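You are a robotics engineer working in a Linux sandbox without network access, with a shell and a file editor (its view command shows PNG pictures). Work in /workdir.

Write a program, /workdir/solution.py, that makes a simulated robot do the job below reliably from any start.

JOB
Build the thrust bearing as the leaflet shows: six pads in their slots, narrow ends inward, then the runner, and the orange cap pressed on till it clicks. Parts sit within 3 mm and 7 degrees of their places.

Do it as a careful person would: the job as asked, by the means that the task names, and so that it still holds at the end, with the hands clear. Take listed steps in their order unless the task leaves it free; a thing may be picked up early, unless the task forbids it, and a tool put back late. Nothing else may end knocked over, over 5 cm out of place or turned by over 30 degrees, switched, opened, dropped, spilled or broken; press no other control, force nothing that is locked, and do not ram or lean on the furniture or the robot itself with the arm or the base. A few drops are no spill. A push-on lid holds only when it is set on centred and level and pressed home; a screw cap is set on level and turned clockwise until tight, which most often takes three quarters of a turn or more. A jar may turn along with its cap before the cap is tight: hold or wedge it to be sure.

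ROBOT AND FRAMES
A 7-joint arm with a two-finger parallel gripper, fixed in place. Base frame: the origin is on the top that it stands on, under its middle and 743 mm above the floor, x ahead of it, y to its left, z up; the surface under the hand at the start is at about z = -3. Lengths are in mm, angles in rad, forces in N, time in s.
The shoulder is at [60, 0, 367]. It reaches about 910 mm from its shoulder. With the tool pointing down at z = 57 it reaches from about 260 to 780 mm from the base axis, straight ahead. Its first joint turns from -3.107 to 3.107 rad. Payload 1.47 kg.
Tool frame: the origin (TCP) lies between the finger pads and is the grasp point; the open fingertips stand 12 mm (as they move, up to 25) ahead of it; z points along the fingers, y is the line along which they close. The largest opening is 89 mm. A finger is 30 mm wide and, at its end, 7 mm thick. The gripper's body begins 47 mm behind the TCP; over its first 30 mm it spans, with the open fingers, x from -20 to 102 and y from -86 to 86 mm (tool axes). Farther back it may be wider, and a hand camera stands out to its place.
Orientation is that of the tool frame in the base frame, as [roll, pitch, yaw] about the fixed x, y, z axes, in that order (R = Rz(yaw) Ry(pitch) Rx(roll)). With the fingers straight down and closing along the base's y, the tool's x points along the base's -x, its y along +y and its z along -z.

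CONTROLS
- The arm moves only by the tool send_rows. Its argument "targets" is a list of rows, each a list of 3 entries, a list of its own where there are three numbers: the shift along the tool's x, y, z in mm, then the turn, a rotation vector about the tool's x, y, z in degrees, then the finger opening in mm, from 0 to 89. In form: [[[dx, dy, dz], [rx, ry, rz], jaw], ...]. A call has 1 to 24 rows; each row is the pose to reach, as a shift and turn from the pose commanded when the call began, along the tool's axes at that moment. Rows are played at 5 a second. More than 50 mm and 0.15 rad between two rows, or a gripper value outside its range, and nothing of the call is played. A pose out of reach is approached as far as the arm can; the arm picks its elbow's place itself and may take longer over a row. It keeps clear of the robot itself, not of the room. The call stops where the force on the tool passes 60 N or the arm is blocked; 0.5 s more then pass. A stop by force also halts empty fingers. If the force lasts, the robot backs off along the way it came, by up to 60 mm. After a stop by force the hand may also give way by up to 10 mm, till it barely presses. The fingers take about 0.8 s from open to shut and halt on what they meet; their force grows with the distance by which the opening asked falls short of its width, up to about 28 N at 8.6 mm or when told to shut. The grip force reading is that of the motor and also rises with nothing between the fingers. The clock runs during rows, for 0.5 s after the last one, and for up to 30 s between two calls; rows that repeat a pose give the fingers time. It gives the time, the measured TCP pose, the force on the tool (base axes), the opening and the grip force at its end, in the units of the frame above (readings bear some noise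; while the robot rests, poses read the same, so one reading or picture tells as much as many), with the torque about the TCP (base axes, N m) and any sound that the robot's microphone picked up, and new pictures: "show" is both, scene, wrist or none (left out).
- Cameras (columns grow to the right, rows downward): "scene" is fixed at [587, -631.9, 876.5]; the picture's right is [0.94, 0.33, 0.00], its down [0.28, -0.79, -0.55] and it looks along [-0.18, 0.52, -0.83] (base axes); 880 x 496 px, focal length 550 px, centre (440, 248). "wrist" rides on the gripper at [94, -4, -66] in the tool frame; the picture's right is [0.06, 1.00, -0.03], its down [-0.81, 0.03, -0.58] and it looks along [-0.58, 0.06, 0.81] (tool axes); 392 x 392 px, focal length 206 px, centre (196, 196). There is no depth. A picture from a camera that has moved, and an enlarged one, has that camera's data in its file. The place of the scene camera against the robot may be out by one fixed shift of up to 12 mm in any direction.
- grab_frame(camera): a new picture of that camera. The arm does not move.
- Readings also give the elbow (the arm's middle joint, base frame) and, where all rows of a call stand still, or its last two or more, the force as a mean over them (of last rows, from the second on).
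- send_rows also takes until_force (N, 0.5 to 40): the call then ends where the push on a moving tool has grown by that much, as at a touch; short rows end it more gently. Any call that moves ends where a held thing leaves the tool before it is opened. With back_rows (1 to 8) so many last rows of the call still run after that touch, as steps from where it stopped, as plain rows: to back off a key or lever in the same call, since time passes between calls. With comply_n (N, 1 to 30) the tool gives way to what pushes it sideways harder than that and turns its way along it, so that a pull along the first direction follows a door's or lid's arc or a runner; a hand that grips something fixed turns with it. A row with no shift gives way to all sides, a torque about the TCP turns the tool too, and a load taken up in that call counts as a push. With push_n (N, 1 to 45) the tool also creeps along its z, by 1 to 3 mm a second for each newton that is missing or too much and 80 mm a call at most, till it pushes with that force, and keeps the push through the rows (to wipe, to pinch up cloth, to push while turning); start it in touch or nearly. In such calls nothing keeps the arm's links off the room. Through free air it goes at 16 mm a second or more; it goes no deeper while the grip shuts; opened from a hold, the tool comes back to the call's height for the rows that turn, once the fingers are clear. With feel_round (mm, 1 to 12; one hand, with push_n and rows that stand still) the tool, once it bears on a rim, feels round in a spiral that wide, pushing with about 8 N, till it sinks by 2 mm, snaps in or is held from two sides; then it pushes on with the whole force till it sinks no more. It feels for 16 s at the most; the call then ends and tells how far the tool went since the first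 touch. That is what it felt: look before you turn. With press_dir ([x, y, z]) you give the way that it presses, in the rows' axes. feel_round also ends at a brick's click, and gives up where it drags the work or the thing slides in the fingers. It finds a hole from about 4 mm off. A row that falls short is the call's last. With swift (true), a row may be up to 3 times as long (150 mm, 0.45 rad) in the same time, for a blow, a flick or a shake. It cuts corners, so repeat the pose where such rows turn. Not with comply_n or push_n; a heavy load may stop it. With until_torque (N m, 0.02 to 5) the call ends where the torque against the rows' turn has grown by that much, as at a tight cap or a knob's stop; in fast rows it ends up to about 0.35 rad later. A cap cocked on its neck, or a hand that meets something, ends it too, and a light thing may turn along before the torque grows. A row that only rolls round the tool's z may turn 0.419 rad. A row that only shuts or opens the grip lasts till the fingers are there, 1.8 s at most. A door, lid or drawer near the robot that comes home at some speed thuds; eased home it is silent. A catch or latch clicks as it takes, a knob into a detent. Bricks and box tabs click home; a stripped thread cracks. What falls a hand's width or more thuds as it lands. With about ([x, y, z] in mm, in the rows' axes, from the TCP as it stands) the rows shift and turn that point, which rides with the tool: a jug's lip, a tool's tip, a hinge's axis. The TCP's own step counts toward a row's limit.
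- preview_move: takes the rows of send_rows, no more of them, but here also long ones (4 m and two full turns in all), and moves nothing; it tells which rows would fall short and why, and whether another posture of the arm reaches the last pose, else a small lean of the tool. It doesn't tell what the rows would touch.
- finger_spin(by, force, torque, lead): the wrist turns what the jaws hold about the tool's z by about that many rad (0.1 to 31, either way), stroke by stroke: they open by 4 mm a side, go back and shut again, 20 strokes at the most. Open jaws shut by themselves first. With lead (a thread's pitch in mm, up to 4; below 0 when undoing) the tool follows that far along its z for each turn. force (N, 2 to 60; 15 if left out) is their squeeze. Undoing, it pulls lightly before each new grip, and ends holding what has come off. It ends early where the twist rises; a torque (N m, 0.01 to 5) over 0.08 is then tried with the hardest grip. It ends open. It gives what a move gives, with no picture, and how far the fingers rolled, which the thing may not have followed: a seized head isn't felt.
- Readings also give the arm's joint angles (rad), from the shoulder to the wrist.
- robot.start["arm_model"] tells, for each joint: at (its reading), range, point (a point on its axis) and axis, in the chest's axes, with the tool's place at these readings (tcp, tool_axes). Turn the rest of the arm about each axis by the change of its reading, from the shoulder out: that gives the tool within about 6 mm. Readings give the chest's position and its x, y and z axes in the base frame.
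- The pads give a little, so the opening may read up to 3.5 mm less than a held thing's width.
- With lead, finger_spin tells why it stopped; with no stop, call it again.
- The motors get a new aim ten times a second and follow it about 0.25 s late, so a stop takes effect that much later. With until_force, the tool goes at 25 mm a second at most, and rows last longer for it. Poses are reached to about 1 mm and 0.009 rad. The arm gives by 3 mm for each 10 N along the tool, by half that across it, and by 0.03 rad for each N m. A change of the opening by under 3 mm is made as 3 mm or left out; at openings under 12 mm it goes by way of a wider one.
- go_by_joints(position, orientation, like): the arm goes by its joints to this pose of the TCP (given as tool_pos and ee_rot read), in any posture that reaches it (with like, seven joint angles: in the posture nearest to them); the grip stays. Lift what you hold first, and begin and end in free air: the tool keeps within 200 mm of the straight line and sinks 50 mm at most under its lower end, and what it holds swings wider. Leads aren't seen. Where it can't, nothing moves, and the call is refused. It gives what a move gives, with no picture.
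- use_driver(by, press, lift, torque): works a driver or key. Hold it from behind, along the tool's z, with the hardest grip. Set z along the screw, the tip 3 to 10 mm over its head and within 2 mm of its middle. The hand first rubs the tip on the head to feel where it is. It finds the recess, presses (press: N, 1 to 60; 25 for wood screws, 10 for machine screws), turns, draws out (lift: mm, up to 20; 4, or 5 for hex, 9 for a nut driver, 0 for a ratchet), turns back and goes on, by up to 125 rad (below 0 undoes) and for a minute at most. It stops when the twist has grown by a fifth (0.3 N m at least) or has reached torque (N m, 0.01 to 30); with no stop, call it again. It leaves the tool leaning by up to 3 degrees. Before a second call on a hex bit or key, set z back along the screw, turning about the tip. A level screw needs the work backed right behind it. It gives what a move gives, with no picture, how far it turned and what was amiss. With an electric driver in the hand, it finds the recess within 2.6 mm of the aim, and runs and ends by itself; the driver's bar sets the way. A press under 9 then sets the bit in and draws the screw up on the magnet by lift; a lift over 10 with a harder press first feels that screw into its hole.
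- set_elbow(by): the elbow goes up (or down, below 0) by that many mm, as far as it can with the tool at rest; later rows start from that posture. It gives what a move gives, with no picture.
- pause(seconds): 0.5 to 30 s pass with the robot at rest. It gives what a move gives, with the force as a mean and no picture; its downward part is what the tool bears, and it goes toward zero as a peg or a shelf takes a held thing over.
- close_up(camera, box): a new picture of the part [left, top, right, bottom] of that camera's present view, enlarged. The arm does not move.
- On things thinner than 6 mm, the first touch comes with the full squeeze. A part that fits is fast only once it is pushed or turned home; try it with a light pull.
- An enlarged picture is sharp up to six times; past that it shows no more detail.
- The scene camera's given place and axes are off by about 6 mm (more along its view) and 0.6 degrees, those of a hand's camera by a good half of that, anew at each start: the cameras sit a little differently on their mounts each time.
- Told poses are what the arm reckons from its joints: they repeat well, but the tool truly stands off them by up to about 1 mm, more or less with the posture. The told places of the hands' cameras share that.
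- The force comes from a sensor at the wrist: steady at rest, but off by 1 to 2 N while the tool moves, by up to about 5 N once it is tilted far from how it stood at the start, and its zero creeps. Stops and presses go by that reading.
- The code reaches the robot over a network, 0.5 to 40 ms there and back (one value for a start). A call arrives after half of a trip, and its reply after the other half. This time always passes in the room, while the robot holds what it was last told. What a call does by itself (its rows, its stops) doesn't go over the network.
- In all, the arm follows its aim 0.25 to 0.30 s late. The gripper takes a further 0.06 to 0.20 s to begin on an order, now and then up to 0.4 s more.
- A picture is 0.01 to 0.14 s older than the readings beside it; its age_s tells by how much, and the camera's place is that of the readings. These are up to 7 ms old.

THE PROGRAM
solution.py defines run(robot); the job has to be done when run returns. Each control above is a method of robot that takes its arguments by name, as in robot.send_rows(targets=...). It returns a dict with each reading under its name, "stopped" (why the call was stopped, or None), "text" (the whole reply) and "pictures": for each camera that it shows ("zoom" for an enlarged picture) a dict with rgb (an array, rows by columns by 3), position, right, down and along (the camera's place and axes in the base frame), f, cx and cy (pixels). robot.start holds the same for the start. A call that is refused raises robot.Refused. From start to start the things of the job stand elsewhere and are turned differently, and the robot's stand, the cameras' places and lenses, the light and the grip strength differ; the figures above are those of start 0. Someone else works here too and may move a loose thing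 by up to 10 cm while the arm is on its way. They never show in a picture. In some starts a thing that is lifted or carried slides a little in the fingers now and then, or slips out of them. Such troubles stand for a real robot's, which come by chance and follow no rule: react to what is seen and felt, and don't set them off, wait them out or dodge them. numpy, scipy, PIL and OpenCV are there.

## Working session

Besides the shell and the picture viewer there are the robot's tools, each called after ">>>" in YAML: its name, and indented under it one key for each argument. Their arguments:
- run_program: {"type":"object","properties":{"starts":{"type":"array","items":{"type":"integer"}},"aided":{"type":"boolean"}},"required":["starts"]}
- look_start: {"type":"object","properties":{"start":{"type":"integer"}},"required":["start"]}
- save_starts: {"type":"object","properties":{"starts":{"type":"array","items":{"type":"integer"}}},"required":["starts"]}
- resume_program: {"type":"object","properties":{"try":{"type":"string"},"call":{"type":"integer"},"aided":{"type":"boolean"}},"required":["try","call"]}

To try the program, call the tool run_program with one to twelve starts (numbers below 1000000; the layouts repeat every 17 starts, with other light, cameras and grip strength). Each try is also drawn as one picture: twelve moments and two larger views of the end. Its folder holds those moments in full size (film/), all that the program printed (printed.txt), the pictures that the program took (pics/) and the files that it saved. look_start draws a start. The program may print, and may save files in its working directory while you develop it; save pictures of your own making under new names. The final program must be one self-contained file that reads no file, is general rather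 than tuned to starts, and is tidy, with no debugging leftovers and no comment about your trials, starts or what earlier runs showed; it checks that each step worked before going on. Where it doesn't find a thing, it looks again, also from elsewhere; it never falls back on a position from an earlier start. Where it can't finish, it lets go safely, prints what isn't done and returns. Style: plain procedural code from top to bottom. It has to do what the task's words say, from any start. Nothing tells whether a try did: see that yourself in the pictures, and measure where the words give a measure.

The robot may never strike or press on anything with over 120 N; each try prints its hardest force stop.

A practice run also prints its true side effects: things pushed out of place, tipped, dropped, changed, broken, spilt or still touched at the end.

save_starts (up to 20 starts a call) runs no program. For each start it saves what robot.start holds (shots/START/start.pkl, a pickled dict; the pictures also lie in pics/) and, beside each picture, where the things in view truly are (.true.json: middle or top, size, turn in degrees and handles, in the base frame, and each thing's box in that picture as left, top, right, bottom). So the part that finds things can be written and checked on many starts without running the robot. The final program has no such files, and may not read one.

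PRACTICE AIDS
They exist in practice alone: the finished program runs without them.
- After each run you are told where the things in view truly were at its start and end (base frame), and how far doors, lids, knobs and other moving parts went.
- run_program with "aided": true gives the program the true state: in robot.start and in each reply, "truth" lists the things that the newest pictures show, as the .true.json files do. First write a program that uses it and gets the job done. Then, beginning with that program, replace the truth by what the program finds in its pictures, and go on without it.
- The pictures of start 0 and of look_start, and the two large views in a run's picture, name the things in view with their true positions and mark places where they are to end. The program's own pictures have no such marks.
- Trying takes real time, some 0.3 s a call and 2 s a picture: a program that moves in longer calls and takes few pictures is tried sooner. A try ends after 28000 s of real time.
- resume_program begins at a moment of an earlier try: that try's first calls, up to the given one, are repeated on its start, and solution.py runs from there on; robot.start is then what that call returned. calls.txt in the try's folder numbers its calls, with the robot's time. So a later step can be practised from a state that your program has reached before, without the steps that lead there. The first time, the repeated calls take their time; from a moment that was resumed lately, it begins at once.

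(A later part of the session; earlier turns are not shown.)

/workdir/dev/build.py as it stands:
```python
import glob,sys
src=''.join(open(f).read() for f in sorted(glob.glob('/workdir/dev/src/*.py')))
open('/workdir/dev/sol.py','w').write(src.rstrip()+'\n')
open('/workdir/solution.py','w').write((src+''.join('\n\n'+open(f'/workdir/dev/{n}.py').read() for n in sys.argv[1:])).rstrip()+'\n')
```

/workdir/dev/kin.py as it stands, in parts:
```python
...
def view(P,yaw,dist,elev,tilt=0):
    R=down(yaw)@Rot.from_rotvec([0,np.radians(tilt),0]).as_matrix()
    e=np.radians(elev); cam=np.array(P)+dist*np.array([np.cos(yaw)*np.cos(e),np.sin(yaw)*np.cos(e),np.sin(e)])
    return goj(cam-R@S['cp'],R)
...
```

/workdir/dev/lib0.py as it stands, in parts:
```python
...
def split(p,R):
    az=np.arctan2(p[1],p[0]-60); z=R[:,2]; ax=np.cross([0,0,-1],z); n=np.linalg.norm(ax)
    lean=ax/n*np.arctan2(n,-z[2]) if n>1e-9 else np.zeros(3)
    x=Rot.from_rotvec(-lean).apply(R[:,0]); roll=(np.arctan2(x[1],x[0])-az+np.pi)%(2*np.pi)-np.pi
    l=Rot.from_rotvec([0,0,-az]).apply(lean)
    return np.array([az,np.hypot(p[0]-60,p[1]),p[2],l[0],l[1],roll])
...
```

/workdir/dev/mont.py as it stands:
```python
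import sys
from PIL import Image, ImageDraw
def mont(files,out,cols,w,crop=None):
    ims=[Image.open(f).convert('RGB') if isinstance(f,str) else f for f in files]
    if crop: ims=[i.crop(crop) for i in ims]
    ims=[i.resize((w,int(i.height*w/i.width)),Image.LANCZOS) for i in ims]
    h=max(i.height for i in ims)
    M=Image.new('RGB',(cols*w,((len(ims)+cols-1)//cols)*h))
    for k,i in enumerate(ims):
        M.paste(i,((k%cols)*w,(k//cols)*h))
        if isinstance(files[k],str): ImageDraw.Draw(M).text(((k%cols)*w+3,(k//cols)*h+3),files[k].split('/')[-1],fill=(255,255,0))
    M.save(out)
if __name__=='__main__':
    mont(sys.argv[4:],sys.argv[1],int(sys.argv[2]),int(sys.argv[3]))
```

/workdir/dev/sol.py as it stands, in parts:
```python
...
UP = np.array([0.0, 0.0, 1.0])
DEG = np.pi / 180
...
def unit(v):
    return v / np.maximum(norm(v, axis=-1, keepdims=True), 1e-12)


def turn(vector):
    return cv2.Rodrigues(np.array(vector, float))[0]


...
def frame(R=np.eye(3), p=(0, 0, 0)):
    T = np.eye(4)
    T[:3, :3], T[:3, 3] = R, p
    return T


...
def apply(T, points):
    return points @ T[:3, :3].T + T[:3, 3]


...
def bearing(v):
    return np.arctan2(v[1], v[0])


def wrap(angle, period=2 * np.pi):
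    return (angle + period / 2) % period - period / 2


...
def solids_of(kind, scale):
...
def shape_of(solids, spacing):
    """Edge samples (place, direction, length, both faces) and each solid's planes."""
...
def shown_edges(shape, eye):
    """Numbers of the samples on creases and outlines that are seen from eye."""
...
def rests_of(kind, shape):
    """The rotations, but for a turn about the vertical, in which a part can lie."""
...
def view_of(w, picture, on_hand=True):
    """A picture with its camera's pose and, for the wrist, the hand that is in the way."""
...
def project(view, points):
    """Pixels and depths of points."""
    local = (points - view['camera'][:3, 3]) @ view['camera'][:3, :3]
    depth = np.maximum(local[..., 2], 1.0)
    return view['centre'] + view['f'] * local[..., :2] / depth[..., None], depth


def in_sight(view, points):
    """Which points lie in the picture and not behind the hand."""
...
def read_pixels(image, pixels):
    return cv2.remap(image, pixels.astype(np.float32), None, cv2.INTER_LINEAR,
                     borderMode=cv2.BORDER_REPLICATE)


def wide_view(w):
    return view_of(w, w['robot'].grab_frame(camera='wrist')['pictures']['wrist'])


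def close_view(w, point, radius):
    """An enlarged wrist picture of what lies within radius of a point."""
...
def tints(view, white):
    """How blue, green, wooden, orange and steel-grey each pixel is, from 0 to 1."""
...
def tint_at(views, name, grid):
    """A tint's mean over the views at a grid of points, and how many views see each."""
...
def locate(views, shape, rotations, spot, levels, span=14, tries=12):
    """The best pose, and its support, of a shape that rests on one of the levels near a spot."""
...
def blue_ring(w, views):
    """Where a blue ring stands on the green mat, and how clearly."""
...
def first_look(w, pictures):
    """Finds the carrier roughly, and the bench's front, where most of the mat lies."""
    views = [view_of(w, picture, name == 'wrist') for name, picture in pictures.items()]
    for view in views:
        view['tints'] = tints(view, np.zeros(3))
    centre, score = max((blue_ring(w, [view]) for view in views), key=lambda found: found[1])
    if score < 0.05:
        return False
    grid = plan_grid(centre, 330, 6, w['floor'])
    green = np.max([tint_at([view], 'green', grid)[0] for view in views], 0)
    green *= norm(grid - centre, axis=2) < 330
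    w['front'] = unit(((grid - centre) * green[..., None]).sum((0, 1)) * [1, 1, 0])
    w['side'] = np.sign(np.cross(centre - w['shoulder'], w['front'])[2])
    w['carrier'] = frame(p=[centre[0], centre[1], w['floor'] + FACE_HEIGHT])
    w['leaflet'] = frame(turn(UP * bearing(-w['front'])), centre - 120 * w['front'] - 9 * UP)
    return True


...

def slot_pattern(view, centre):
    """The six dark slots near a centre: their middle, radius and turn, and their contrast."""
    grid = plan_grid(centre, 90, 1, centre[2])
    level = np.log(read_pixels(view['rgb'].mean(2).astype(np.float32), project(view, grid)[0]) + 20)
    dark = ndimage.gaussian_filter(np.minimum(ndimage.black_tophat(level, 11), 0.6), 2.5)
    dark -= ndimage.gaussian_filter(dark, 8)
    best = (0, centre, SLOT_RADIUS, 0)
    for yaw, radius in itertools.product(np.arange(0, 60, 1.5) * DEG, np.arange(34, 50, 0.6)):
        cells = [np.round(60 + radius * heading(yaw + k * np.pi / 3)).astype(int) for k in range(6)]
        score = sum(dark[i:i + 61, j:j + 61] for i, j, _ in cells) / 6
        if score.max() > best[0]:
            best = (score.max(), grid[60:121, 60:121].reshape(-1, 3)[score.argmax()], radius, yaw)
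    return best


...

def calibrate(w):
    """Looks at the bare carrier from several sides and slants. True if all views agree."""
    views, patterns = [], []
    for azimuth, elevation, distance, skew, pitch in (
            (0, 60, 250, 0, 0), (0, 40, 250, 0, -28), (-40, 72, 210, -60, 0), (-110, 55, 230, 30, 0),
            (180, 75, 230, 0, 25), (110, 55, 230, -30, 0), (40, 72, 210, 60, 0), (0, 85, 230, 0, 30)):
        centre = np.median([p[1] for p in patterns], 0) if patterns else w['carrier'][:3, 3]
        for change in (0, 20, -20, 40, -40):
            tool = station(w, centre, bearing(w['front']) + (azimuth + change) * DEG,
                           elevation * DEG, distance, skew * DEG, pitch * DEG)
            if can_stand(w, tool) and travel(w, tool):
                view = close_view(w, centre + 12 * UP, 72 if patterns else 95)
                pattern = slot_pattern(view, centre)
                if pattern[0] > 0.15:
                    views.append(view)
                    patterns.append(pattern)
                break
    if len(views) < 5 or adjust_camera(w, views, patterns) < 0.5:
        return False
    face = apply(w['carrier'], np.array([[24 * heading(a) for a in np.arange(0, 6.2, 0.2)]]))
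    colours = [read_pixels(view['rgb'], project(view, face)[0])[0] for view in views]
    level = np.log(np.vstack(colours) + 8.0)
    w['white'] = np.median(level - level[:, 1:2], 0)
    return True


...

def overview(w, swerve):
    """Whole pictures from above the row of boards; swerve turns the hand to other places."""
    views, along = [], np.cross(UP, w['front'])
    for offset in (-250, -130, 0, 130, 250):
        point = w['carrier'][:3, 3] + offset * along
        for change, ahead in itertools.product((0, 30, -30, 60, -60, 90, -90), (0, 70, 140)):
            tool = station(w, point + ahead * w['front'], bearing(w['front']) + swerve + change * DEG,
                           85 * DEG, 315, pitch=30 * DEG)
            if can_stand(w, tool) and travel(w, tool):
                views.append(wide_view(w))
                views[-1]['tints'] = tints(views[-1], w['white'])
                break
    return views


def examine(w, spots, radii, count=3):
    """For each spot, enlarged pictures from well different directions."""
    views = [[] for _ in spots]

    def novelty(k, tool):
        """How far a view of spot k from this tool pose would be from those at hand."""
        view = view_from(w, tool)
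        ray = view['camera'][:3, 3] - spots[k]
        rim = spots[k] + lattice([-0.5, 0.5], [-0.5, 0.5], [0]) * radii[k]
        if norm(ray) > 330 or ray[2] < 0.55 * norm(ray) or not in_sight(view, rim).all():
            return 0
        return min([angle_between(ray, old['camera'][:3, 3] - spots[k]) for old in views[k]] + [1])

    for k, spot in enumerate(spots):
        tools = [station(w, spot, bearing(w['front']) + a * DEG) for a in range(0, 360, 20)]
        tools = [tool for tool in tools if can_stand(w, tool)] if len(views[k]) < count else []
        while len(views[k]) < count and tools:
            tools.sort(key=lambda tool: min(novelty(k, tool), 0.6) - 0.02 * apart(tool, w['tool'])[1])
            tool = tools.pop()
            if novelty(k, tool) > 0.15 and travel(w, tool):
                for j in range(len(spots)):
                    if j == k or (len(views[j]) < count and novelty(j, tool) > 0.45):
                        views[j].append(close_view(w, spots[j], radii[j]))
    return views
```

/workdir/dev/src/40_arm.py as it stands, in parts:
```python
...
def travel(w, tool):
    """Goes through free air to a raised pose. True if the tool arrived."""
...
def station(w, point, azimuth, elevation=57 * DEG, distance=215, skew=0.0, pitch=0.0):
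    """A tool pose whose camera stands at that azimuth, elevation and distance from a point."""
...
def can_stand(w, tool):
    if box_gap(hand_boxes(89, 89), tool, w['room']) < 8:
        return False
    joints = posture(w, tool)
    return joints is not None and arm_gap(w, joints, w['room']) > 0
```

>>> run_program:
  starts: [15,16,23,25,47,54,55]
  aided: true

```text
start 15: the program ran to its end; ended at 81 s after 64 calls; force stops 0; side effects: none; picture: runs/013_start15/film.png
truly, at the start (base frame, mm): pad carrier middle [515.0, -202.0, 34.0], turned 178.0 degrees; thrust pad middle [652.0, -59.0, 1.0], turned -174.0 degrees; thrust pad middle [357.0, -117.0, 12.0], turned -17.0 degrees; thrust pad middle [771.0, -259.0, 13.0], turned -146.0 degrees; thrust pad middle [330.0, -167.0, 12.0], turned 4.0 degrees; thrust pad middle [382.0, -183.0, 13.0], turned -1.0 degrees; thrust pad middle [763.0, -41.0, 2.0], turned 74.0 degrees; carbon runner middle [727.0, -117.0, 18.0], turned -91.0 degrees; orange keeper cap middle [714.0, -267.0, 9.0], turned 131.0 degrees; pad board middle [341.0, -182.0, 0.0], turned -1.0 degrees; thrust bearing leaflet middle [512.0, -427.0, 123.0], turned 177.0 degrees; blue work shorts middle [100.0, -292.0, 25.0], its own corners (two of the hem, then the upper outer ends) [[108.0, -243.0, -8.0], [-10.0, -257.0, -8.0], [-15.0, -366.0, -5.0], [135.0, -382.0, -7.0]], the middle of its top edge [26.0, -318.0, -8.0], 18% lying open
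truly, at the end (base frame, mm): pad carrier middle [515.0, -202.0, 34.0], turned 178.0 degrees; thrust pad middle [652.0, -59.0, 1.0], turned -174.0 degrees; thrust pad middle [357.0, -117.0, 12.0], turned -17.0 degrees; thrust pad middle [771.0, -259.0, 13.0], turned -146.0 degrees; thrust pad middle [330.0, -167.0, 12.0], turned 4.0 degrees; thrust pad middle [382.0, -183.0, 13.0], turned -1.0 degrees; thrust pad middle [763.0, -41.0, 2.0], turned 74.0 degrees; carbon runner middle [727.0, -117.0, 18.0], turned -91.0 degrees; orange keeper cap middle [714.0, -267.0, 9.0], turned 131.0 degrees; runner board middle [700.0, -177.0, -4.0], turned 0.0 degrees; thrust bearing leaflet middle [512.0, -427.0, 123.0], turned 177.0 degrees; valve strainer middle [890.0, -486.0, 28.0], turned -144.0 degrees; pad board middle [341.0, -182.0, 0.0], turned -1.0 degrees
True 0.16 True corr [-2.   0.7  1.6] [ 0.06 -0.34  0.02] car [ 515.  -201.9   17.8] scale 0.984 floor -10.1 white [-0.02  0.   -0.04] cpu 1.0 29.7
5 44.0
[3, 3, 3, 3, 3, 3, 3, 3] 81.1

start 16: the program ran to its end; ended at 60 s after 64 calls; force stops 0; side effects: none; picture: runs/013_start16/film.png
truly, at the start (base frame, mm): pad carrier middle [503.0, 192.0, 38.0], turned -13.0 degrees; thrust pad middle [284.0, 100.0, 17.0], turned -6.0 degrees; thrust pad middle [329.0, 146.0, 16.0], turned -116.0 degrees; thrust pad middle [257.0, 194.0, 16.0], turned 114.0 degrees; thrust pad middle [366.0, 91.0, 17.0], turned 174.0 degrees; thrust pad middle [373.0, 154.0, 17.0], turned -6.0 degrees; thrust pad middle [340.0, 213.0, 16.0], turned 40.0 degrees; carbon runner middle [652.0, 66.0, 22.0], turned 172.0 degrees; orange keeper cap middle [770.0, 212.0, 14.0], turned -94.0 degrees; pad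 board middle [332.0, 158.0, 5.0], turned -6.0 degrees
truly, at the end (base frame, mm): pad carrier middle [519.0, 260.0, 38.0], turned -13.0 degrees; thrust pad middle [284.0, 100.0, 17.0], turned -6.0 degrees; thrust pad middle [329.0, 146.0, 16.0], turned -116.0 degrees; thrust pad middle [257.0, 194.0, 16.0], turned 114.0 degrees; thrust pad middle [366.0, 91.0, 17.0], turned 174.0 degrees; thrust pad middle [373.0, 154.0, 17.0], turned -6.0 degrees; thrust pad middle [340.0, 213.0, 16.0], turned 40.0 degrees; carbon runner middle [652.0, 66.0, 22.0], turned 172.0 degrees; orange keeper cap middle [770.0, 212.0, 14.0], turned -94.0 degrees; pad board middle [332.0, 158.0, 5.0], turned -6.0 degrees; runner board middle [673.0, 157.0, 0.0], turned -13.0 degrees; thrust bearing leaflet middle [534.0, 428.0, 128.0], turned -6.0 degrees; valve strainer middle [165.0, 482.0, 37.0], turned -2.0 degrees
True 0.01 False corr [0. 0. 0.] [0. 0. 0.] car [628.  168.   23.4] scale 1.0 floor -5.0 white [0. 0. 0.] cpu 0.5 27.9
5 35.9
[3, 3, 3, 3, 3, 3, 3, 3] 60.0

start 23: the program ran to its end; ended at 66 s after 64 calls; force stops 0; side effects: none; picture: runs/013_start23/film.png
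truly, at the start (base frame, mm): pad carrier middle [382.0, -339.0, 39.0], turned -172.0 degrees; thrust pad middle [575.0, -270.0, 17.0], turned 82.0 degrees; thrust pad middle [619.0, -405.0, 17.0], turned 83.0 degrees; thrust pad middle [640.0, -290.0, 16.0], turned 43.0 degrees; thrust pad middle [584.0, -349.0, 17.0], turned 120.0 degrees; thrust pad middle [538.0, -351.0, 18.0], turned -18.0 degrees; thrust pad middle [464.0, -362.0, 8.0], turned -155.0 degrees; carbon runner middle [186.0, -295.0, 22.0], turned 64.0 degrees; orange keeper cap middle [216.0, -206.0, 14.0], turned 50.0 degrees; thrust bearing leaflet middle [270.0, -525.0, 129.0], turned 170.0 degrees; runner board middle [183.0, -259.0, 2.0], turned 176.0 degrees; blue work shorts middle [-69.0, -359.0, 31.0], its own corners (two of the hem, then the upper outer ends) [[-50.0, -313.0, -2.0], [-168.0, -300.0, -2.0], [-197.0, -407.0, 1.0], [-54.0, -454.0, -1.0]], the middle of its top edge [-147.0, -369.0, -2.0], 18% lying open; pad board middle [576.0, -364.0, 6.0], turned 162.0 degrees
truly, at the end (base frame, mm): pad carrier middle [382.0, -339.0, 39.0], turned -172.0 degrees; thrust pad middle [575.0, -270.0, 17.0], turned 82.0 degrees; thrust pad middle [619.0, -405.0, 17.0], turned 83.0 degrees; thrust pad middle [640.0, -290.0, 16.0], turned 43.0 degrees; thrust pad middle [584.0, -349.0, 17.0], turned 120.0 degrees; thrust pad middle [538.0, -351.0, 18.0], turned -18.0 degrees; thrust pad middle [464.0, -362.0, 8.0], turned -155.0 degrees; carbon runner middle [186.0, -295.0, 22.0], turned 64.0 degrees; orange keeper cap middle [216.0, -206.0, 14.0], turned 50.0 degrees; pad board middle [576.0, -364.0, 6.0], turned 162.0 degrees; valve strainer middle [701.0, -620.0, 35.0], turned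 -164.0 degrees; thrust bearing leaflet middle [270.0, -525.0, 129.0], turned 170.0 degrees
True 0.13 True corr [1.1 1.4 0.9] [-0.1  -0.38 -0.01] car [ 381.8 -338.7   23.8] scale 0.948 floor -3.1 white [ 0.01  0.   -0.02] cpu 1.0 26.7
5 40.8
[3, 3, 3, 3, 3, 3, 3, 3] 66.0

start 25: the program ran to its end; ended at 64 s after 64 calls; force stops 0; side effects: none; picture: runs/013_start25/film.png
truly, at the start (base frame, mm): pad carrier middle [417.0, -188.0, 37.0], turned 125.0 degrees; thrust pad middle [614.0, -342.0, 4.0], turned -14.0 degrees; thrust pad middle [520.0, -430.0, 16.0], turned -51.0 degrees; thrust pad middle [340.0, 85.0, 5.0], turned 151.0 degrees; thrust pad middle [516.0, -322.0, 16.0], turned 129.0 degrees; thrust pad middle [466.0, -364.0, 16.0], turned 129.0 degrees; thrust pad middle [416.0, -328.0, 8.0], turned 49.0 degrees; carbon runner middle [268.0, -91.0, 21.0], turned 33.0 degrees; orange keeper cap middle [325.0, -8.0, 12.0], turned 77.0 degrees; runner board middle [277.0, -70.0, -1.0], turned 132.0 degrees; thrust bearing leaflet middle [636.0, -94.0, 126.0], turned -51.0 degrees; pad board middle [493.0, -397.0, 3.0], turned 129.0 degrees
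truly, at the end (base frame, mm): pad carrier middle [417.0, -188.0, 37.0], turned 125.0 degrees; thrust pad middle [614.0, -342.0, 4.0], turned -14.0 degrees; thrust pad middle [520.0, -430.0, 16.0], turned -51.0 degrees; thrust pad middle [340.0, 85.0, 5.0], turned 151.0 degrees; thrust pad middle [516.0, -322.0, 16.0], turned 129.0 degrees; thrust pad middle [466.0, -364.0, 16.0], turned 129.0 degrees; thrust pad middle [416.0, -328.0, 8.0], turned 49.0 degrees; carbon runner middle [268.0, -91.0, 21.0], turned 33.0 degrees; orange keeper cap middle [325.0, -8.0, 12.0], turned 77.0 degrees; valve strainer middle [440.0, 224.0, 34.0], turned -15.0 degrees; runner board middle [277.0, -70.0, -1.0], turned 132.0 degrees; thrust bearing leaflet middle [636.0, -94.0, 126.0], turned -51.0 degrees
True 0.17 True corr [ 0.2  0.6 -1.4] [ 0.13 -0.04 -0.43] car [ 416.8 -187.6   21.8] scale 0.999 floor -6.5 white [-0.01  0.   -0.14] cpu 1.0 30.4
5 45.1
[3, 3, 3, 3, 3, 3, 3, 3] 64.3

start 47: the program ran to its end; ended at 98 s after 69 calls; force stops 0; side effects: none; picture: runs/013_start47/film.png
truly, at the start (base frame, mm): pad carrier middle [227.0, -436.0, 34.0], turned 40.0 degrees; thrust pad middle [460.0, -534.0, 3.0], turned -103.0 degrees; thrust pad middle [373.0, -627.0, 14.0], turned 151.0 degrees; thrust pad middle [393.0, -738.0, 3.0], turned 15.0 degrees; thrust pad middle [327.0, -570.0, 13.0], turned 109.0 degrees; thrust pad middle [303.0, -588.0, 14.0], turned 153.0 degrees; thrust pad middle [302.0, -679.0, 13.0], turned 118.0 degrees; carbon runner middle [20.0, -384.0, 18.0], turned -37.0 degrees; orange keeper cap middle [99.0, -259.0, 10.0], turned 100.0 degrees; runner board middle [65.0, -333.0, -3.0], turned 145.0 degrees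; blue work shorts middle [-183.0, -288.0, 26.0], its own corners (two of the hem, then the upper outer ends) [[-144.0, -258.0, -7.0], [-239.0, -187.0, -7.0], [-318.0, -264.0, -4.0], [-219.0, -378.0, -5.0]], the middle of its top edge [-255.0, -257.0, -7.0], 18% lying open; thrust bearing leaflet middle [37.0, -713.0, 125.0], turned 139.0 degrees; pad board middle [339.0, -608.0, 2.0], turned 151.0 degrees
truly, at the end (base frame, mm): pad carrier middle [227.0, -436.0, 34.0], turned 40.0 degrees; thrust pad middle [460.0, -534.0, 3.0], turned -103.0 degrees; thrust pad middle [373.0, -627.0, 14.0], turned 151.0 degrees; thrust pad middle [393.0, -738.0, 3.0], turned 15.0 degrees; thrust pad middle [327.0, -570.0, 13.0], turned 109.0 degrees; thrust pad middle [303.0, -588.0, 14.0], turned 153.0 degrees; thrust pad middle [302.0, -679.0, 13.0], turned 118.0 degrees; pad board middle [339.0, -608.0, 2.0], turned 151.0 degrees; valve strainer middle [255.0, -978.0, 29.0], turned 160.0 degrees; thrust bearing leaflet middle [37.0, -713.0, 125.0], turned 139.0 degrees
True 0.15 True corr [-1.4 -2.6  4.9] [0.28 0.15 0.17] car [ 226.4 -435.3   19.1] scale 0.944 floor -7.7 white [ 0.06  0.   -0.05] cpu 1.0 28.1
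5 42.1
[3, 3, 3, 3, 3, 3, 3, 3] 97.8

start 54: the program ran to its end; ended at 80 s after 64 calls; force stops 0; side effects: none; picture: runs/013_start54/film.png
truly, at the start (base frame, mm): pad carrier middle [518.0, -60.0, 43.0], turned -37.0 degrees; thrust pad middle [357.0, 65.0, 18.0], turned -167.0 degrees; thrust pad middle [408.0, -22.0, 19.0], turned 137.0 degrees; thrust pad middle [455.0, 197.0, 11.0], turned -12.0 degrees; thrust pad middle [249.0, 36.0, 19.0], turned -55.0 degrees; thrust pad middle [482.0, 171.0, 8.0], turned -109.0 degrees; thrust pad middle [417.0, 74.0, 19.0], turned -120.0 degrees; carbon runner middle [740.0, -129.0, 24.0], turned -59.0 degrees; orange keeper cap middle [661.0, -56.0, 15.0], turned -124.0 degrees; pad board middle [378.0, 70.0, 7.0], turned -35.0 degrees; thrust bearing leaflet middle [752.0, 130.0, 129.0], turned -32.0 degrees; runner board middle [677.0, -134.0, 1.0], turned -29.0 degrees
truly, at the end (base frame, mm): pad carrier middle [518.0, -60.0, 43.0], turned -37.0 degrees; thrust pad middle [357.0, 65.0, 18.0], turned -167.0 degrees; thrust pad middle [408.0, -22.0, 19.0], turned 137.0 degrees; thrust pad middle [455.0, 197.0, 11.0], turned -12.0 degrees; thrust pad middle [249.0, 36.0, 19.0], turned -55.0 degrees; thrust pad middle [482.0, 171.0, 8.0], turned -109.0 degrees; thrust pad middle [417.0, 74.0, 19.0], turned -120.0 degrees; carbon runner middle [740.0, -129.0, 24.0], turned -59.0 degrees; orange keeper cap middle [661.0, -56.0, 15.0], turned -124.0 degrees; pad board middle [378.0, 70.0, 7.0], turned -35.0 degrees; valve strainer middle [431.0, 442.0, 34.0], turned -78.0 degrees; thrust bearing leaflet middle [752.0, 130.0, 129.0], turned -32.0 degrees; runner board middle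 [677.0, -134.0, 1.0], turned -29.0 degrees
True 0.15 True corr [ 3.6  2.  -0.4] [-0.15 -0.12 -0.16] car [518.  -59.9  25.9] scale 1.057 floor -4.1 white [ 0.03  0.   -0.02] cpu 1.1 27.8
5 47.5
[3, 3, 3, 3, 3, 3, 3, 1] 79.5

start 55: the program ran to its end; ended at 77 s after 64 calls; force stops 0; side effects: none; picture: runs/013_start55/film.png
truly, at the start (base frame, mm): pad carrier middle [529.0, 245.0, 33.0], turned -81.0 degrees; thrust pad middle [244.0, 195.0, 13.0], turned -163.0 degrees; thrust pad middle [273.0, 236.0, 13.0], turned -150.0 degrees; thrust pad middle [296.0, 332.0, 13.0], turned 102.0 degrees; thrust pad middle [385.0, 185.0, 13.0], turned 131.0 degrees; thrust pad middle [373.0, 217.0, 14.0], turned -19.0 degrees; thrust pad middle [419.0, 258.0, 13.0], turned -32.0 degrees; carbon runner middle [733.0, 218.0, 19.0], turned -8.0 degrees; orange keeper cap middle [668.0, 86.0, 11.0], turned 174.0 degrees; pad board middle [336.0, 229.0, 2.0], turned -19.0 degrees; runner board middle [742.0, 157.0, -2.0], turned -13.0 degrees
truly, at the end (base frame, mm): pad carrier middle [529.0, 245.0, 33.0], turned -81.0 degrees; thrust pad middle [244.0, 195.0, 13.0], turned -163.0 degrees; thrust pad middle [273.0, 236.0, 13.0], turned -150.0 degrees; thrust pad middle [296.0, 332.0, 13.0], turned 102.0 degrees; thrust pad middle [385.0, 185.0, 13.0], turned 131.0 degrees; thrust pad middle [373.0, 217.0, 14.0], turned -19.0 degrees; thrust pad middle [419.0, 258.0, 13.0], turned -32.0 degrees; carbon runner middle [733.0, 218.0, 19.0], turned -8.0 degrees; orange keeper cap middle [668.0, 86.0, 11.0], turned 174.0 degrees; pad board middle [336.0, 229.0, 2.0], turned -19.0 degrees; valve strainer middle [166.0, 599.0, 33.0],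 turned -44.0 degrees; thrust bearing leaflet middle [618.0, 449.0, 125.0], turned -9.0 degrees
True 0.14 True corr [-2.6 -0.8  4.4] [ 0.35 -0.33 -0.07] car [529.5 245.4  18.8] scale 0.92 floor -7.3 white [0.02 0.   0.08] cpu 1.0 27.0
5 46.8
[3, 3, 3, 3, 3, 3, 3, 3] 77.4
```

```bash
cd /workdir; cat > dev/data.py <<'EOF'
import sys; sys.path.insert(0,'/workdir/dev')
import pickle,glob,numpy as np
from PIL import Image, ImageDraw
from mont import mont
RUNS={int(p.split('start')[1].split('/')[0]):p for p in sorted(glob.glob('/workdir/runs/01[123]_start*/log.pkl'))}
def load(s): return pickle.load(open(RUNS[s],'rb'))
def label(a,t):
    i=Image.fromarray(np.ascontiguousarray(a).astype(np.uint8)).convert('RGB'); ImageDraw.Draw(i).text((3,3),str(t),fill=(255,255,0),font_size=max(12,i.width//20)); return i
EOF
python3 - <<'EOF'
import sys; sys.path.insert(0,'dev')
from data import *
ims=[]
for s in (0,2,5,7,11,12,15,3):
    L=load(s); ims+=[label(L['over'][k]['rgb'],s) for k in (0,2,4)]
mont(ims,'/tmp/a.png',6,280)
EOF
```

```text
(no output)
```

View /tmp/a.png

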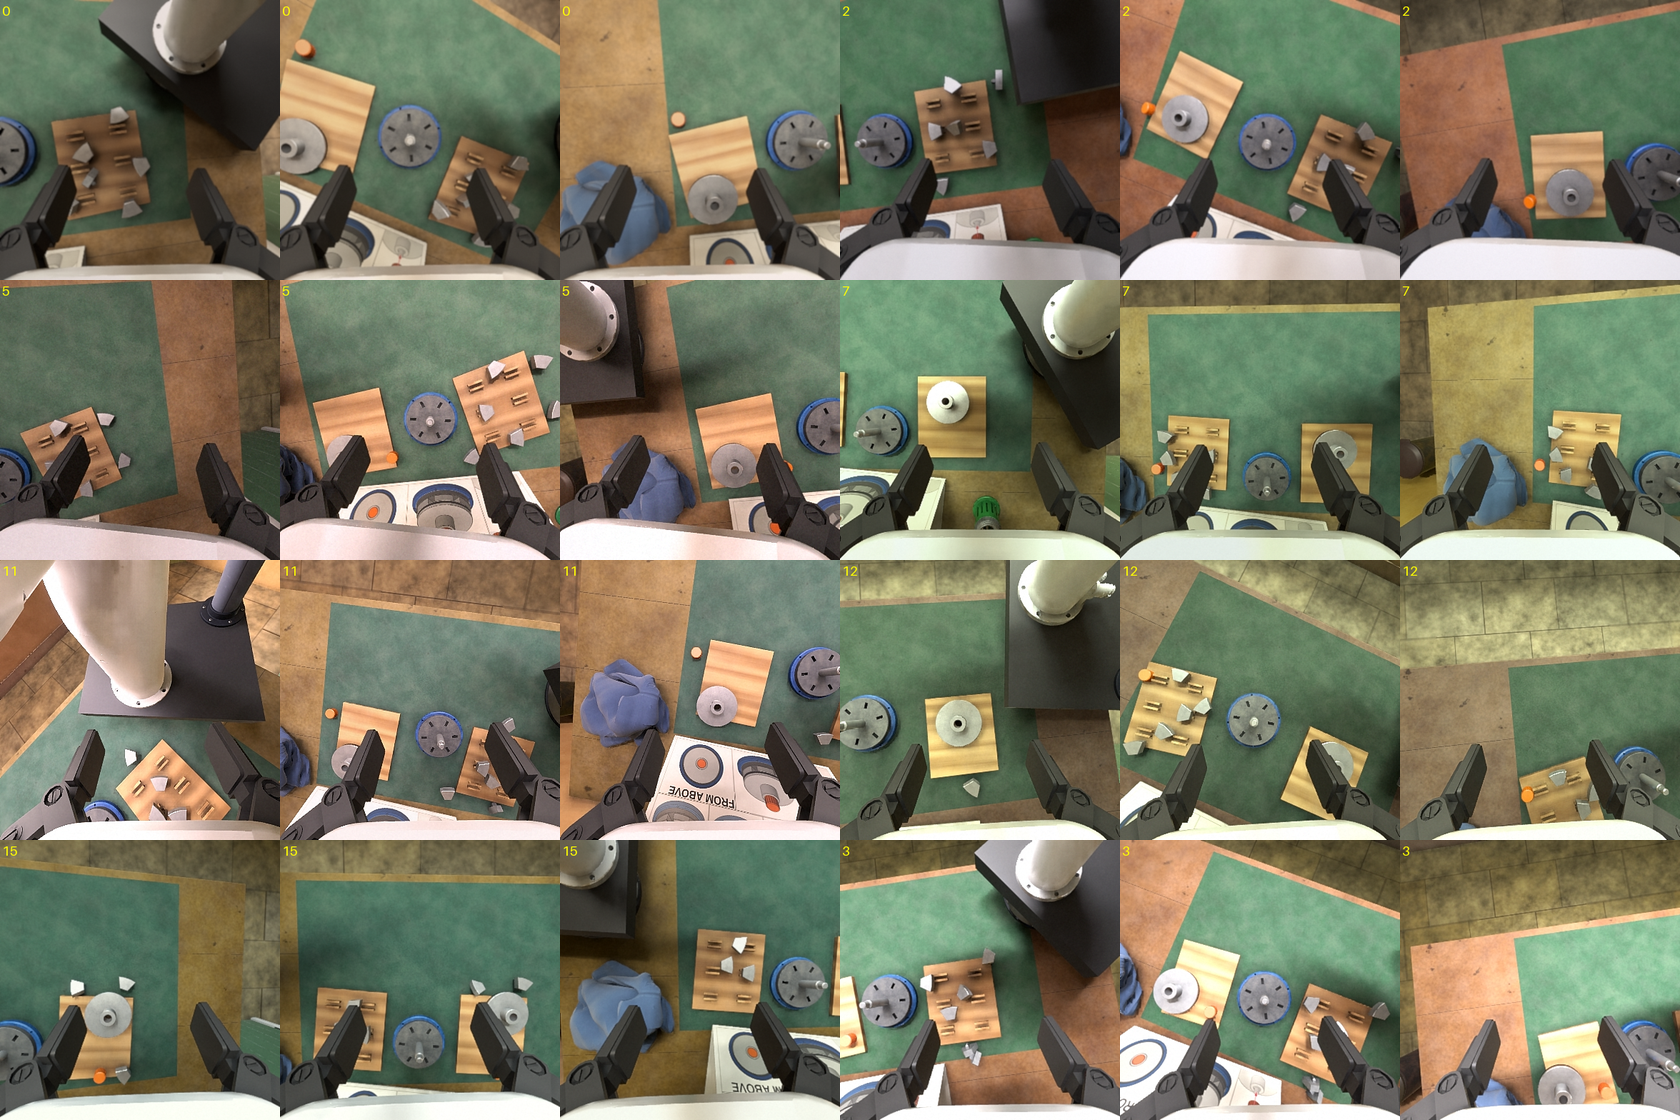

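```bash
cd /workdir; cat > dev/t2.py <<'EOF'
from data import *
from sol import *
import time
from multiprocessing import Pool
def draw(view,shape,T,col=(255,0,0),im=None):
    im=im or Image.fromarray(view['rgb']); d=ImageDraw.Draw(im)
    sh=shown_edges(shape,apply(inv(T),view['camera'][:3,3]))
    for u,v in project(view,apply(T,shape['points'][sh]))[0]: d.ellipse([u-1,v-1,u+1,v+1],fill=col)
    return im
KIND={'thrust pad':'pad','carbon runner':'runner','orange keeper cap':'cap'}
def job(s):
    cv2.setNumThreads(1)
    L=load(s); w=L['w']; out=[]
    for t,spot,views in zip(L['parts'],L['spots'],L['views']):
        kind=KIND[t['name']]; shape=shape_of(solids_of(kind,w['scale']),2.0 if kind!='runner' else 4)
        rests=rests_of(kind,shape)
        rots=[turn(UP*a*DEG)@R for R in rests for a in (range(0,360,10) if kind=='pad' or abs(R[2,2])<0.99 else [0])]
        t0=time.process_time()
        T,share=locate(views,shape,rots,spot,[w['floor']+k for k in (0,3.5,7,10.5)])
        c=apply(T,shape['middle']); e=c-t['centre']; tilt=np.arccos(T[2,2])/DEG
        ye=wrap(bearing(T[:3,0])-t['yaw']*DEG)/DEG if kind=='pad' else 0
        bad=norm(e)>2 or abs(tilt-t['tilt'])>3 or (abs(ye)>4 and abs(T[2,0])<0.9)
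        out.append((s,kind,bad,share,e,tilt,t['tilt'],ye,time.process_time()-t0,[draw(v,shape,T) for v in views]))
    return out
if __name__=='__main__':
    S=[int(a) for a in sys.argv[1:]] or [s for s in RUNS if s not in (11,16)]
    R=sum(Pool(2).map(job,S),[])
    ims=[]
    for s,kind,bad,share,e,tilt,tt,ye,dt,im in R:
        if bad or share<0.55:
            print(s,kind,bad,round(share,2),e.round(1),round(tilt),tt,round(ye),round(dt,1)); ims+=[label(np.array(i),s) for i in (im*3)[:3]]
    for k in KIND.values():
        G=[r for r in R if r[1]==k and not r[2]]
        print(k,len(G),'share',np.percentile([r[3] for r in G],[0,5,50,100]).round(2),'mean e',np.mean([r[4] for r in G],0).round(2),'sd',np.std([r[4] for r in G],0).round(2),'t',np.mean([r[8] for r in G]).round(2))
    if ims: mont(ims[:36],'/tmp/a.png',6,260)
EOF
export OMP_NUM_THREADS=1 OPENBLAS_NUM_THREADS=1; time python3 dev/t2.py
```

```text
5 pad True 0.89 [0.5 2.  0.6] 0 0 0 0.7
5 pad True 0.88 [0.3 2.  0.3] 0 0 0 0.7
5 pad True 0.63 [-0.6  3.  -0.4] 0 0 0 0.7
2 pad True 0.88 [0.7 1.3 1.5] 90 90 96 0.2
pad 110 share [0.69 0.74 0.87 0.95] mean e [ 0.01  0.03 -0.08] sd [0.52 0.53 0.43] t 0.71
runner 19 share [0.61 0.62 0.77 0.84] mean e [0.34 0.02 0.11] sd [0.64 0.47 0.38] t 0.15
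cap 19 share [0.71 0.74 0.86 0.9 ] mean e [-0.03  0.07  0.3 ] sd [0.55 0.39 0.5 ] t 0.46
real	0m50.617s
user	1m34.198s
sys	0m0.848s
```

```bash
cd /workdir/dev; python3 - <<'EOF'
p='src/50_start.py'; s=open(p).read()
a=s.index('def calibrate(w):'); b=s.index("    if len(views) < 5 or adjust_camera")
s=s[:a]+'''def calibrate(w):
    """Looks at the bare carrier from several sides and slants. True if all views agree."""
    looks = [(0, 60, 250, 0, 0), (0, 40, 250, 0, -28), (-40, 72, 210, -60, 0), (-110, 55, 230, 30, 0),
             (180, 75, 230, 0, 25), (110, 55, 230, -30, 0), (40, 72, 210, 60, 0), (0, 85, 230, 0, 30)]
    centre, views, patterns = w['carrier'][:3, 3], [], []
    for azimuth, elevation, distance, skew, pitch in looks:
        tools = [station(w, centre, bearing(w['front']) + (azimuth + change) * DEG, elevation * DEG,
                         distance, skew * DEG, pitch * DEG) for change in (0, 20, -20, 40, -40)]
        if go_to_any(w, tools):
            view = close_view(w, centre + 12 * UP, 72 if patterns else 95)
            pattern = slot_pattern(view, centre)
            if pattern[0] > 0.15:
                views.append(view)
                patterns.append(pattern)
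                centre = np.median([p[1] for p in patterns], 0)
'''+s[b:]
s=s.replace('''def slot_pattern(view, centre):''','''def spot_carrier(w):
    """Looks for the carrier from above, round the place where it last stood."""
    for sideways, ahead in ((0, 0), (0, 100), (-150, 0), (150, 0)):
        point = w['carrier'][:3, 3] + sideways * np.cross(UP, w['front']) + ahead * w['front']
        if go_above(w, point, 0):
            centre, score = blue_ring(w, [wide_view(w)])
            if score > 0.06:
                w['carrier'][:2, 3] = centre[:2]
                return True
    return False


def slot_pattern(view, centre):''')
open(p,'w').write(s)
p='src/30_vision.py'; s=open(p).read()
s=s.replace("""    return view_of(w, w['robot'].grab_frame(camera='wrist')['pictures']['wrist'])
""","""    view = view_of(w, w['robot'].grab_frame(camera='wrist')['pictures']['wrist'])
    return dict(view, tints=tints(view, w['white']))
""")
open(p,'w').write(s)
p='src/40_arm.py'; s=open(p).read()
s=s.rstrip()+'''


def go_to_any(w, tools):
    return any(can_stand(w, tool) and travel(w, tool) for tool in tools)


def go_above(w, point, swerve):
    """Goes high over a point, or as near as the arm can, with the camera to the front."""
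    point = np.array([point[0], point[1], w['floor']])
    out = (point - w['shoulder']) * [1, 1, 0]
    point += unit(out) * (np.clip(norm(out), 260, 640) - norm(out))
    changes = sorted(itertools.product((0, 25, -25, 50, -50, 80, -80), (0, 60, 120)),
                     key=lambda change: abs(change[0]) + change[1])
    return go_to_any(w, (station(w, point + ahead * w['front'], bearing(w['front']) + swerve + angle * DEG,
                                 84 * DEG, 320, pitch=12 * DEG) for angle, ahead in changes))


'''
open(p,'w').write(s)
p='src/60_survey.py'; s=open(p).read()
a=s.index('def overview('); b=s.index('def examine(')
s=s[:a]+'''def overview(w, swerve):
    """Whole pictures from above the row of boards; swerve turns the hand for other views."""
    along = np.cross(UP, w['front'])
    return [wide_view(w) for offset in (-240, -130, 0, 130, 240)
            if go_above(w, w['middle'] + offset * along, swerve)]


'''+s[b:]
open(p,'w').write(s)
p='src/50_start.py'; s=open(p).read()
s=s.replace("""    w['carrier'] = frame(p=[centre[0]""","""    w['middle'], w['carrier'] = centre, frame(p=[centre[0]""")
open(p,'w').write(s)
EOF
python3 build.py; cd ..; python3 - <<'EOF'
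import sys; sys.path.insert(0,'dev')
from data import *
from sol import *
ims=[]
for s in (7,12,5,16,11,0):
    L=load(s); w=L['w']; v=L['first']; v['tints']=tints(v,np.zeros(3)); w['floor']=-5
    print(s,blue_ring(w,[v]))
    ims+=[label(v['rgb'],s),label(255*np.dstack([v['tints'][k] for k in('grey','green','blue')]),s)]
mont(ims,'/tmp/a.png',4,360)
EOF
```

```text
7 (array([528., -36.,   4.]), np.float64(0.052171525115573006))
12 (array([440., 260.,   4.]), np.float64(0.08658990579151758))
5 (array([ 516., -228.,    4.]), np.float64(0.09590769410713175))
16 (array([628., 168.,   4.]), np.float64(0.010554750612963112))
11 (array([440., -56.,   4.]), np.float64(0.1135450863452005))
0 (array([ 436., -164.,    4.]), np.float64(0.13834944518661632))
```

View /tmp/a.png

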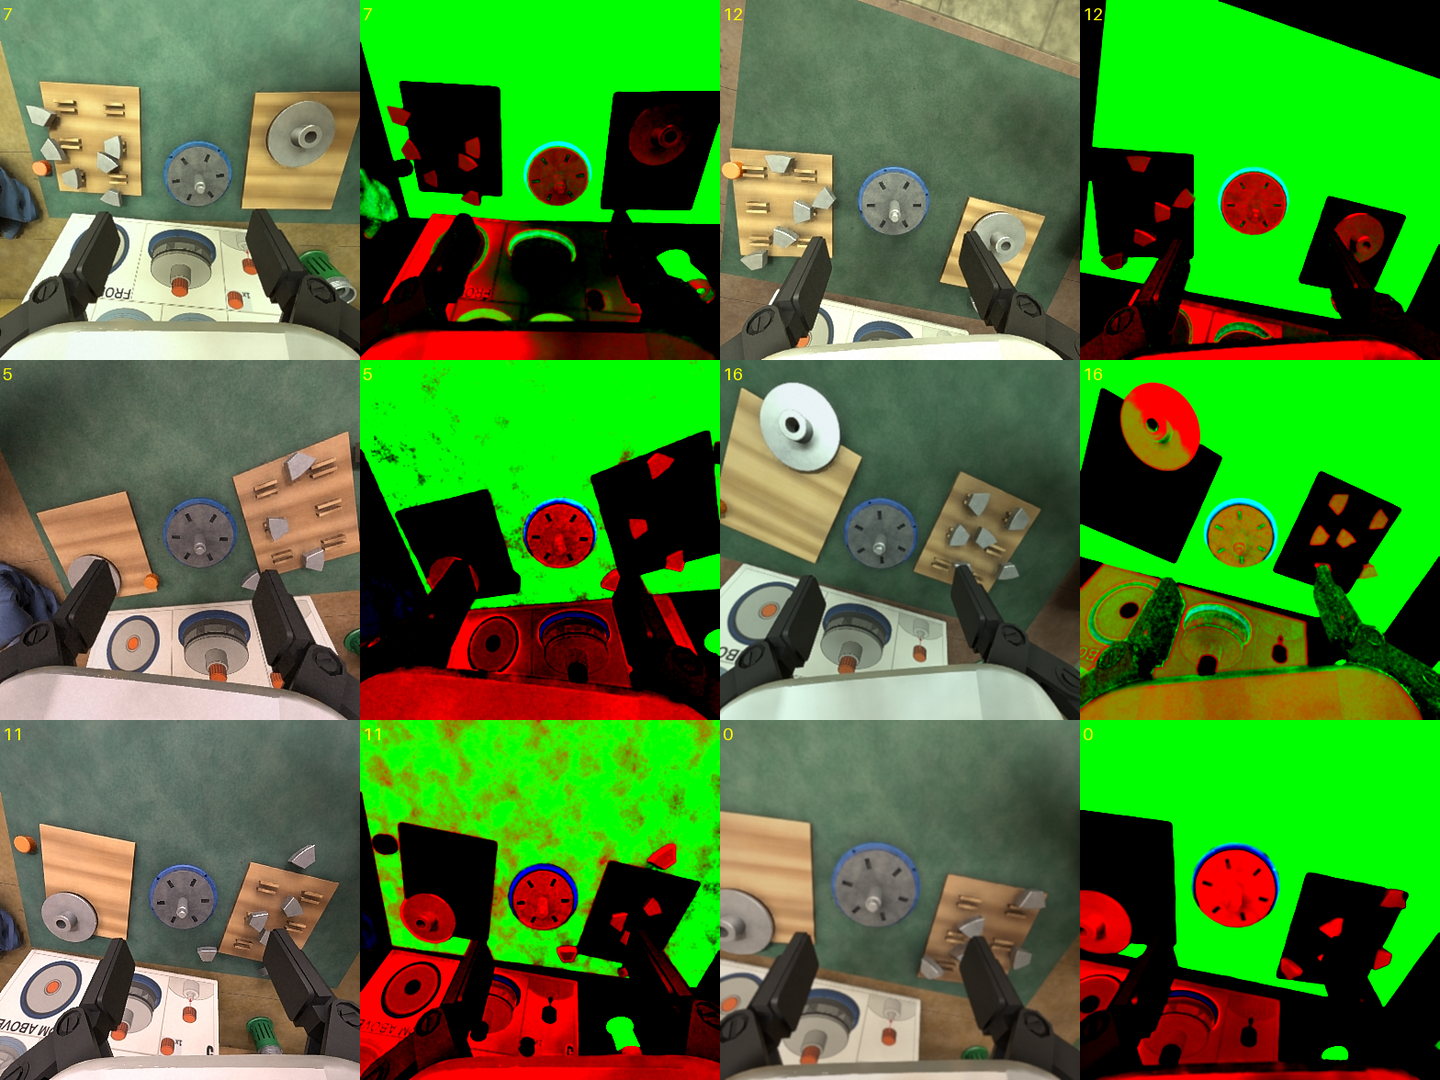

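```bash
cd /workdir; python3 - <<'EOF'
import sys; sys.path.insert(0,'dev')
from data import *
from sol import *
np.set_printoptions(suppress=True,formatter={'float':lambda x:f'{x:5.2f}'})
for s in sorted(RUNS):
    L=load(s); w=L['w']; rows=[]
    for v in [L['first']]+L['over']:
        if s in (11,16): v['camera']=v['told']
        rgb=cv2.GaussianBlur(v['rgb'].astype(np.float32),(0,0),0.8); lv=np.log(rgb+8); ch=np.dstack([lv[...,0]-lv[...,1],lv[...,2]-lv[...,1]])
        m=(norm(ch,axis=2)<0.2)&(rgb.max(2)<250)&(rgb.min(2)>120)
        white=np.median(ch[m],0)
        c=ch-white; g=(c[...,0]<-0.08)&(c[...,1]<0.05); mat=np.median(c[g],0); ml=np.median(lv[...,1][g])
        P=np.array([np.array(t['centre'])+[0,0,11] for t in L['parts'] if 'pad' in t['name'] and t['tilt']<5]); P=P[in_sight(v,P)]
        full=np.dstack([c,lv[...,1]-ml]).astype(np.float32)
        pad=read_pixels(full,project(v,P[None])[0])[0] if len(P) else np.zeros((0,3))
        rows.append((white,mat,pad,np.std(c[g],0),np.exp(ml)))
    pads=np.vstack([r[2] for r in rows])
    print(f'{s:2}','face',w['white'][::2],'wh',np.mean([r[0] for r in rows],0),np.std([r[0] for r in rows],0).max().round(2),'mat',np.mean([r[1] for r in rows],0),round(np.mean([r[4] for r in rows])),'pad',np.percentile(pads,5,0),np.percentile(pads,95,0))
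EOF
```

```text
 0 face [ 0.08  0.01] wh [ 0.06 -0.09] 0.02 mat [-0.27 -0.13] 130 pad [-0.01 -0.05 -0.32] [ 0.06  0.04  0.23]
 1 face [-0.06 -0.09] wh [-0.03 -0.06] 0.02 mat [-0.19 -0.17] 116 pad [-0.01 -0.04 -0.01] [ 0.03  0.01  0.74]
 2 face [ 0.01  0.02] wh [ 0.04  0.01] 0.01 mat [-0.36 -0.27] 124 pad [-0.01 -0.07 -0.20] [ 0.04  0.03  0.41]
 3 face [-0.02 -0.07] wh [ 0.02 -0.00] 0.0 mat [-0.31 -0.22] 178 pad [-0.01 -0.08 -0.40] [ 0.05  0.02  0.36]
 4 face [ 0.05  0.05] wh [ 0.10 -0.02] 0.02 mat [-0.28 -0.06] 117 pad [-0.01  0.00  0.23] [ 0.01  0.06  0.69]
 5 face [ 0.02 -0.09] wh [ 0.11 -0.03] 0.02 mat [-0.26 -0.15] 120 pad [-0.03 -0.02  0.18] [ 0.02  0.04  0.65]
 6 face [-0.03 -0.04] wh [-0.00 -0.07] 0.01 mat [-0.41 -0.10] 126 pad [-0.02  0.02  0.26] [ 0.00  0.08  0.58]
 7 face [ 0.01 -0.11] wh [-0.04 -0.13] 0.02 mat [-0.26 -0.11] 152 pad [-0.03 -0.04 -0.03] [ 0.02  0.03  0.57]
 9 face [ 0.01  0.01] wh [ 0.03 -0.00] 0.01 mat [-0.27 -0.03] 127 pad [-0.03  0.01  0.25] [-0.01  0.09  0.69]
10 face [-0.02 -0.05] wh [ 0.00 -0.10] 0.01 mat [-0.24 -0.02] 110 pad [-0.02 -0.04  0.06] [ 0.03  0.05  0.64]
11 face [ 0.00  0.00] wh [ 0.06 -0.06] 0.07 mat [-0.21 -0.04] 135 pad [-0.03 -0.03 -0.07] [ 0.18  0.07  0.27]
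12 face [ 0.03 -0.02] wh [-0.03 -0.13] 0.01 mat [-0.20 -0.13] 126 pad [-0.02 -0.03  0.27] [ 0.02  0.02  0.68]
13 face [ 0.00 -0.01] wh [ 0.08  0.04] 0.02 mat [-0.38 -0.26] 110 pad [-0.02  0.00  0.20] [ 0.05  0.03  0.72]
14 face [ 0.00  0.06] wh [-0.01 -0.06] 0.02 mat [-0.28 -0.22] 130 pad [-0.02  0.00  0.21] [ 0.01  0.05  0.68]
15 face [-0.02 -0.04] wh [-0.01 -0.06] 0.02 mat [-0.33 -0.11] 117 pad [-0.01 -0.01  0.37] [ 0.02  0.08  0.76]
16 face [ 0.00  0.00] wh [-0.09 -0.10] 0.01 mat [-0.26 -0.17] 109 pad [-0.02 -0.08 -0.06] [ 0.04  0.02  0.54]
23 face [ 0.01 -0.02] wh [ 0.01 -0.04] 0.06 mat [-0.27 -0.11] 128 pad [-0.01  0.02  0.15] [ 0.17  0.08  0.63]
25 face [-0.01 -0.14] wh [ 0.07 -0.03] 0.03 mat [-0.23 -0.12] 112 pad [-0.03  0.00  0.08] [ 0.01  0.07  0.74]
47 face [ 0.06 -0.05] wh [ 0.08 -0.03] 0.01 mat [-0.27 -0.14] 115 pad [-0.05 -0.00  0.17] [ 0.02  0.04  0.68]
54 face [ 0.03 -0.02] wh [ 0.11 -0.09] 0.01 mat [-0.28 -0.11] 113 pad [-0.01 -0.03 -0.10] [ 0.02  0.04  0.56]
55 face [ 0.02  0.08] wh [-0.05 -0.06] 0.01 mat [-0.30 -0.24] 181 pad [-0.01 -0.05 -0.46] [ 0.06  0.05  0.33]
```

```bash
cd /workdir; python3 - <<'EOF'
import sys; sys.path.insert(0,'dev')
from data import *
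from sol import *
np.set_printoptions(suppress=True,formatter={'float':lambda x:f'{x:5.2f}'})
res={}
for s in sorted(RUNS):
    L=load(s); w=L['w']
    for v in [L['first']]+L['over']:
        if s in (11,16): v['camera']=v['told']
        rgb=cv2.GaussianBlur(v['rgb'].astype(np.float32),(0,0),0.8); lv=np.log(rgb+8); ch=np.dstack([lv[...,0]-lv[...,1],lv[...,2]-lv[...,1]])
        v['tints']={'a':lv[...,0].copy()}; tint_at([v],'a',np.zeros((2,2,3)))
        ok=rgb.max(2)<250; hand=v['open']<0.01
        fing=ndimage.binary_erosion(hand,iterations=4)&(rgb.max(2)<110); fing[330:]=False
        est={}
        est['neutral']=np.median(ch[(norm(ch,axis=2)<0.2)&ok&(rgb.min(2)>120)],0)
        est['hand']=np.median(ch[hand&ok],0)
        est['finger']=np.median(ch[fing],0)
        m=(norm(ch-est['hand'],axis=2)<0.1)&ok&(rgb.min(2)>100); est['hand2']=np.median(ch[m],0)
        b=np.zeros_like(ok); b[-12:,150:250]=True; est['body']=np.median(ch[b],0)
        P=np.array([np.array(t['centre'])+[0,0,11] for t in L['parts'] if 'pad' in t['name'] and t['tilt']<5]); P=P[in_sight(v,P)]
        if len(P):
            pad=read_pixels(ch,project(v,P[None])[0])[0]
            for k,e in est.items(): res.setdefault(k,[]).append(pad-e)
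for k,r in res.items(): print(k,np.percentile(np.vstack(r),[0,1,5,50,95,99,100],0).T.ravel())
EOF
```

```text
neutral [-0.08 -0.04 -0.02  0.00  0.05  0.17  0.19 -0.11 -0.08 -0.04  0.02  0.07
  0.08  0.10]
hand [-0.12 -0.06 -0.04 -0.01  0.02  0.04  0.06 -0.11 -0.04 -0.02  0.04  0.09
  0.11  0.14]
finger [-0.12 -0.07 -0.05 -0.02  0.02  0.04  0.06 -0.11 -0.03 -0.01  0.05  0.10
  0.13  0.14]
hand2 [-0.12 -0.04 -0.02 -0.00  0.04  0.06  0.06 -0.10 -0.07 -0.04  0.02  0.07
  0.17  0.20]
body [-0.39 -0.34 -0.08 -0.00  0.06  0.07  0.26 -0.15 -0.12 -0.10  0.01  0.19
  0.42  0.44]
```

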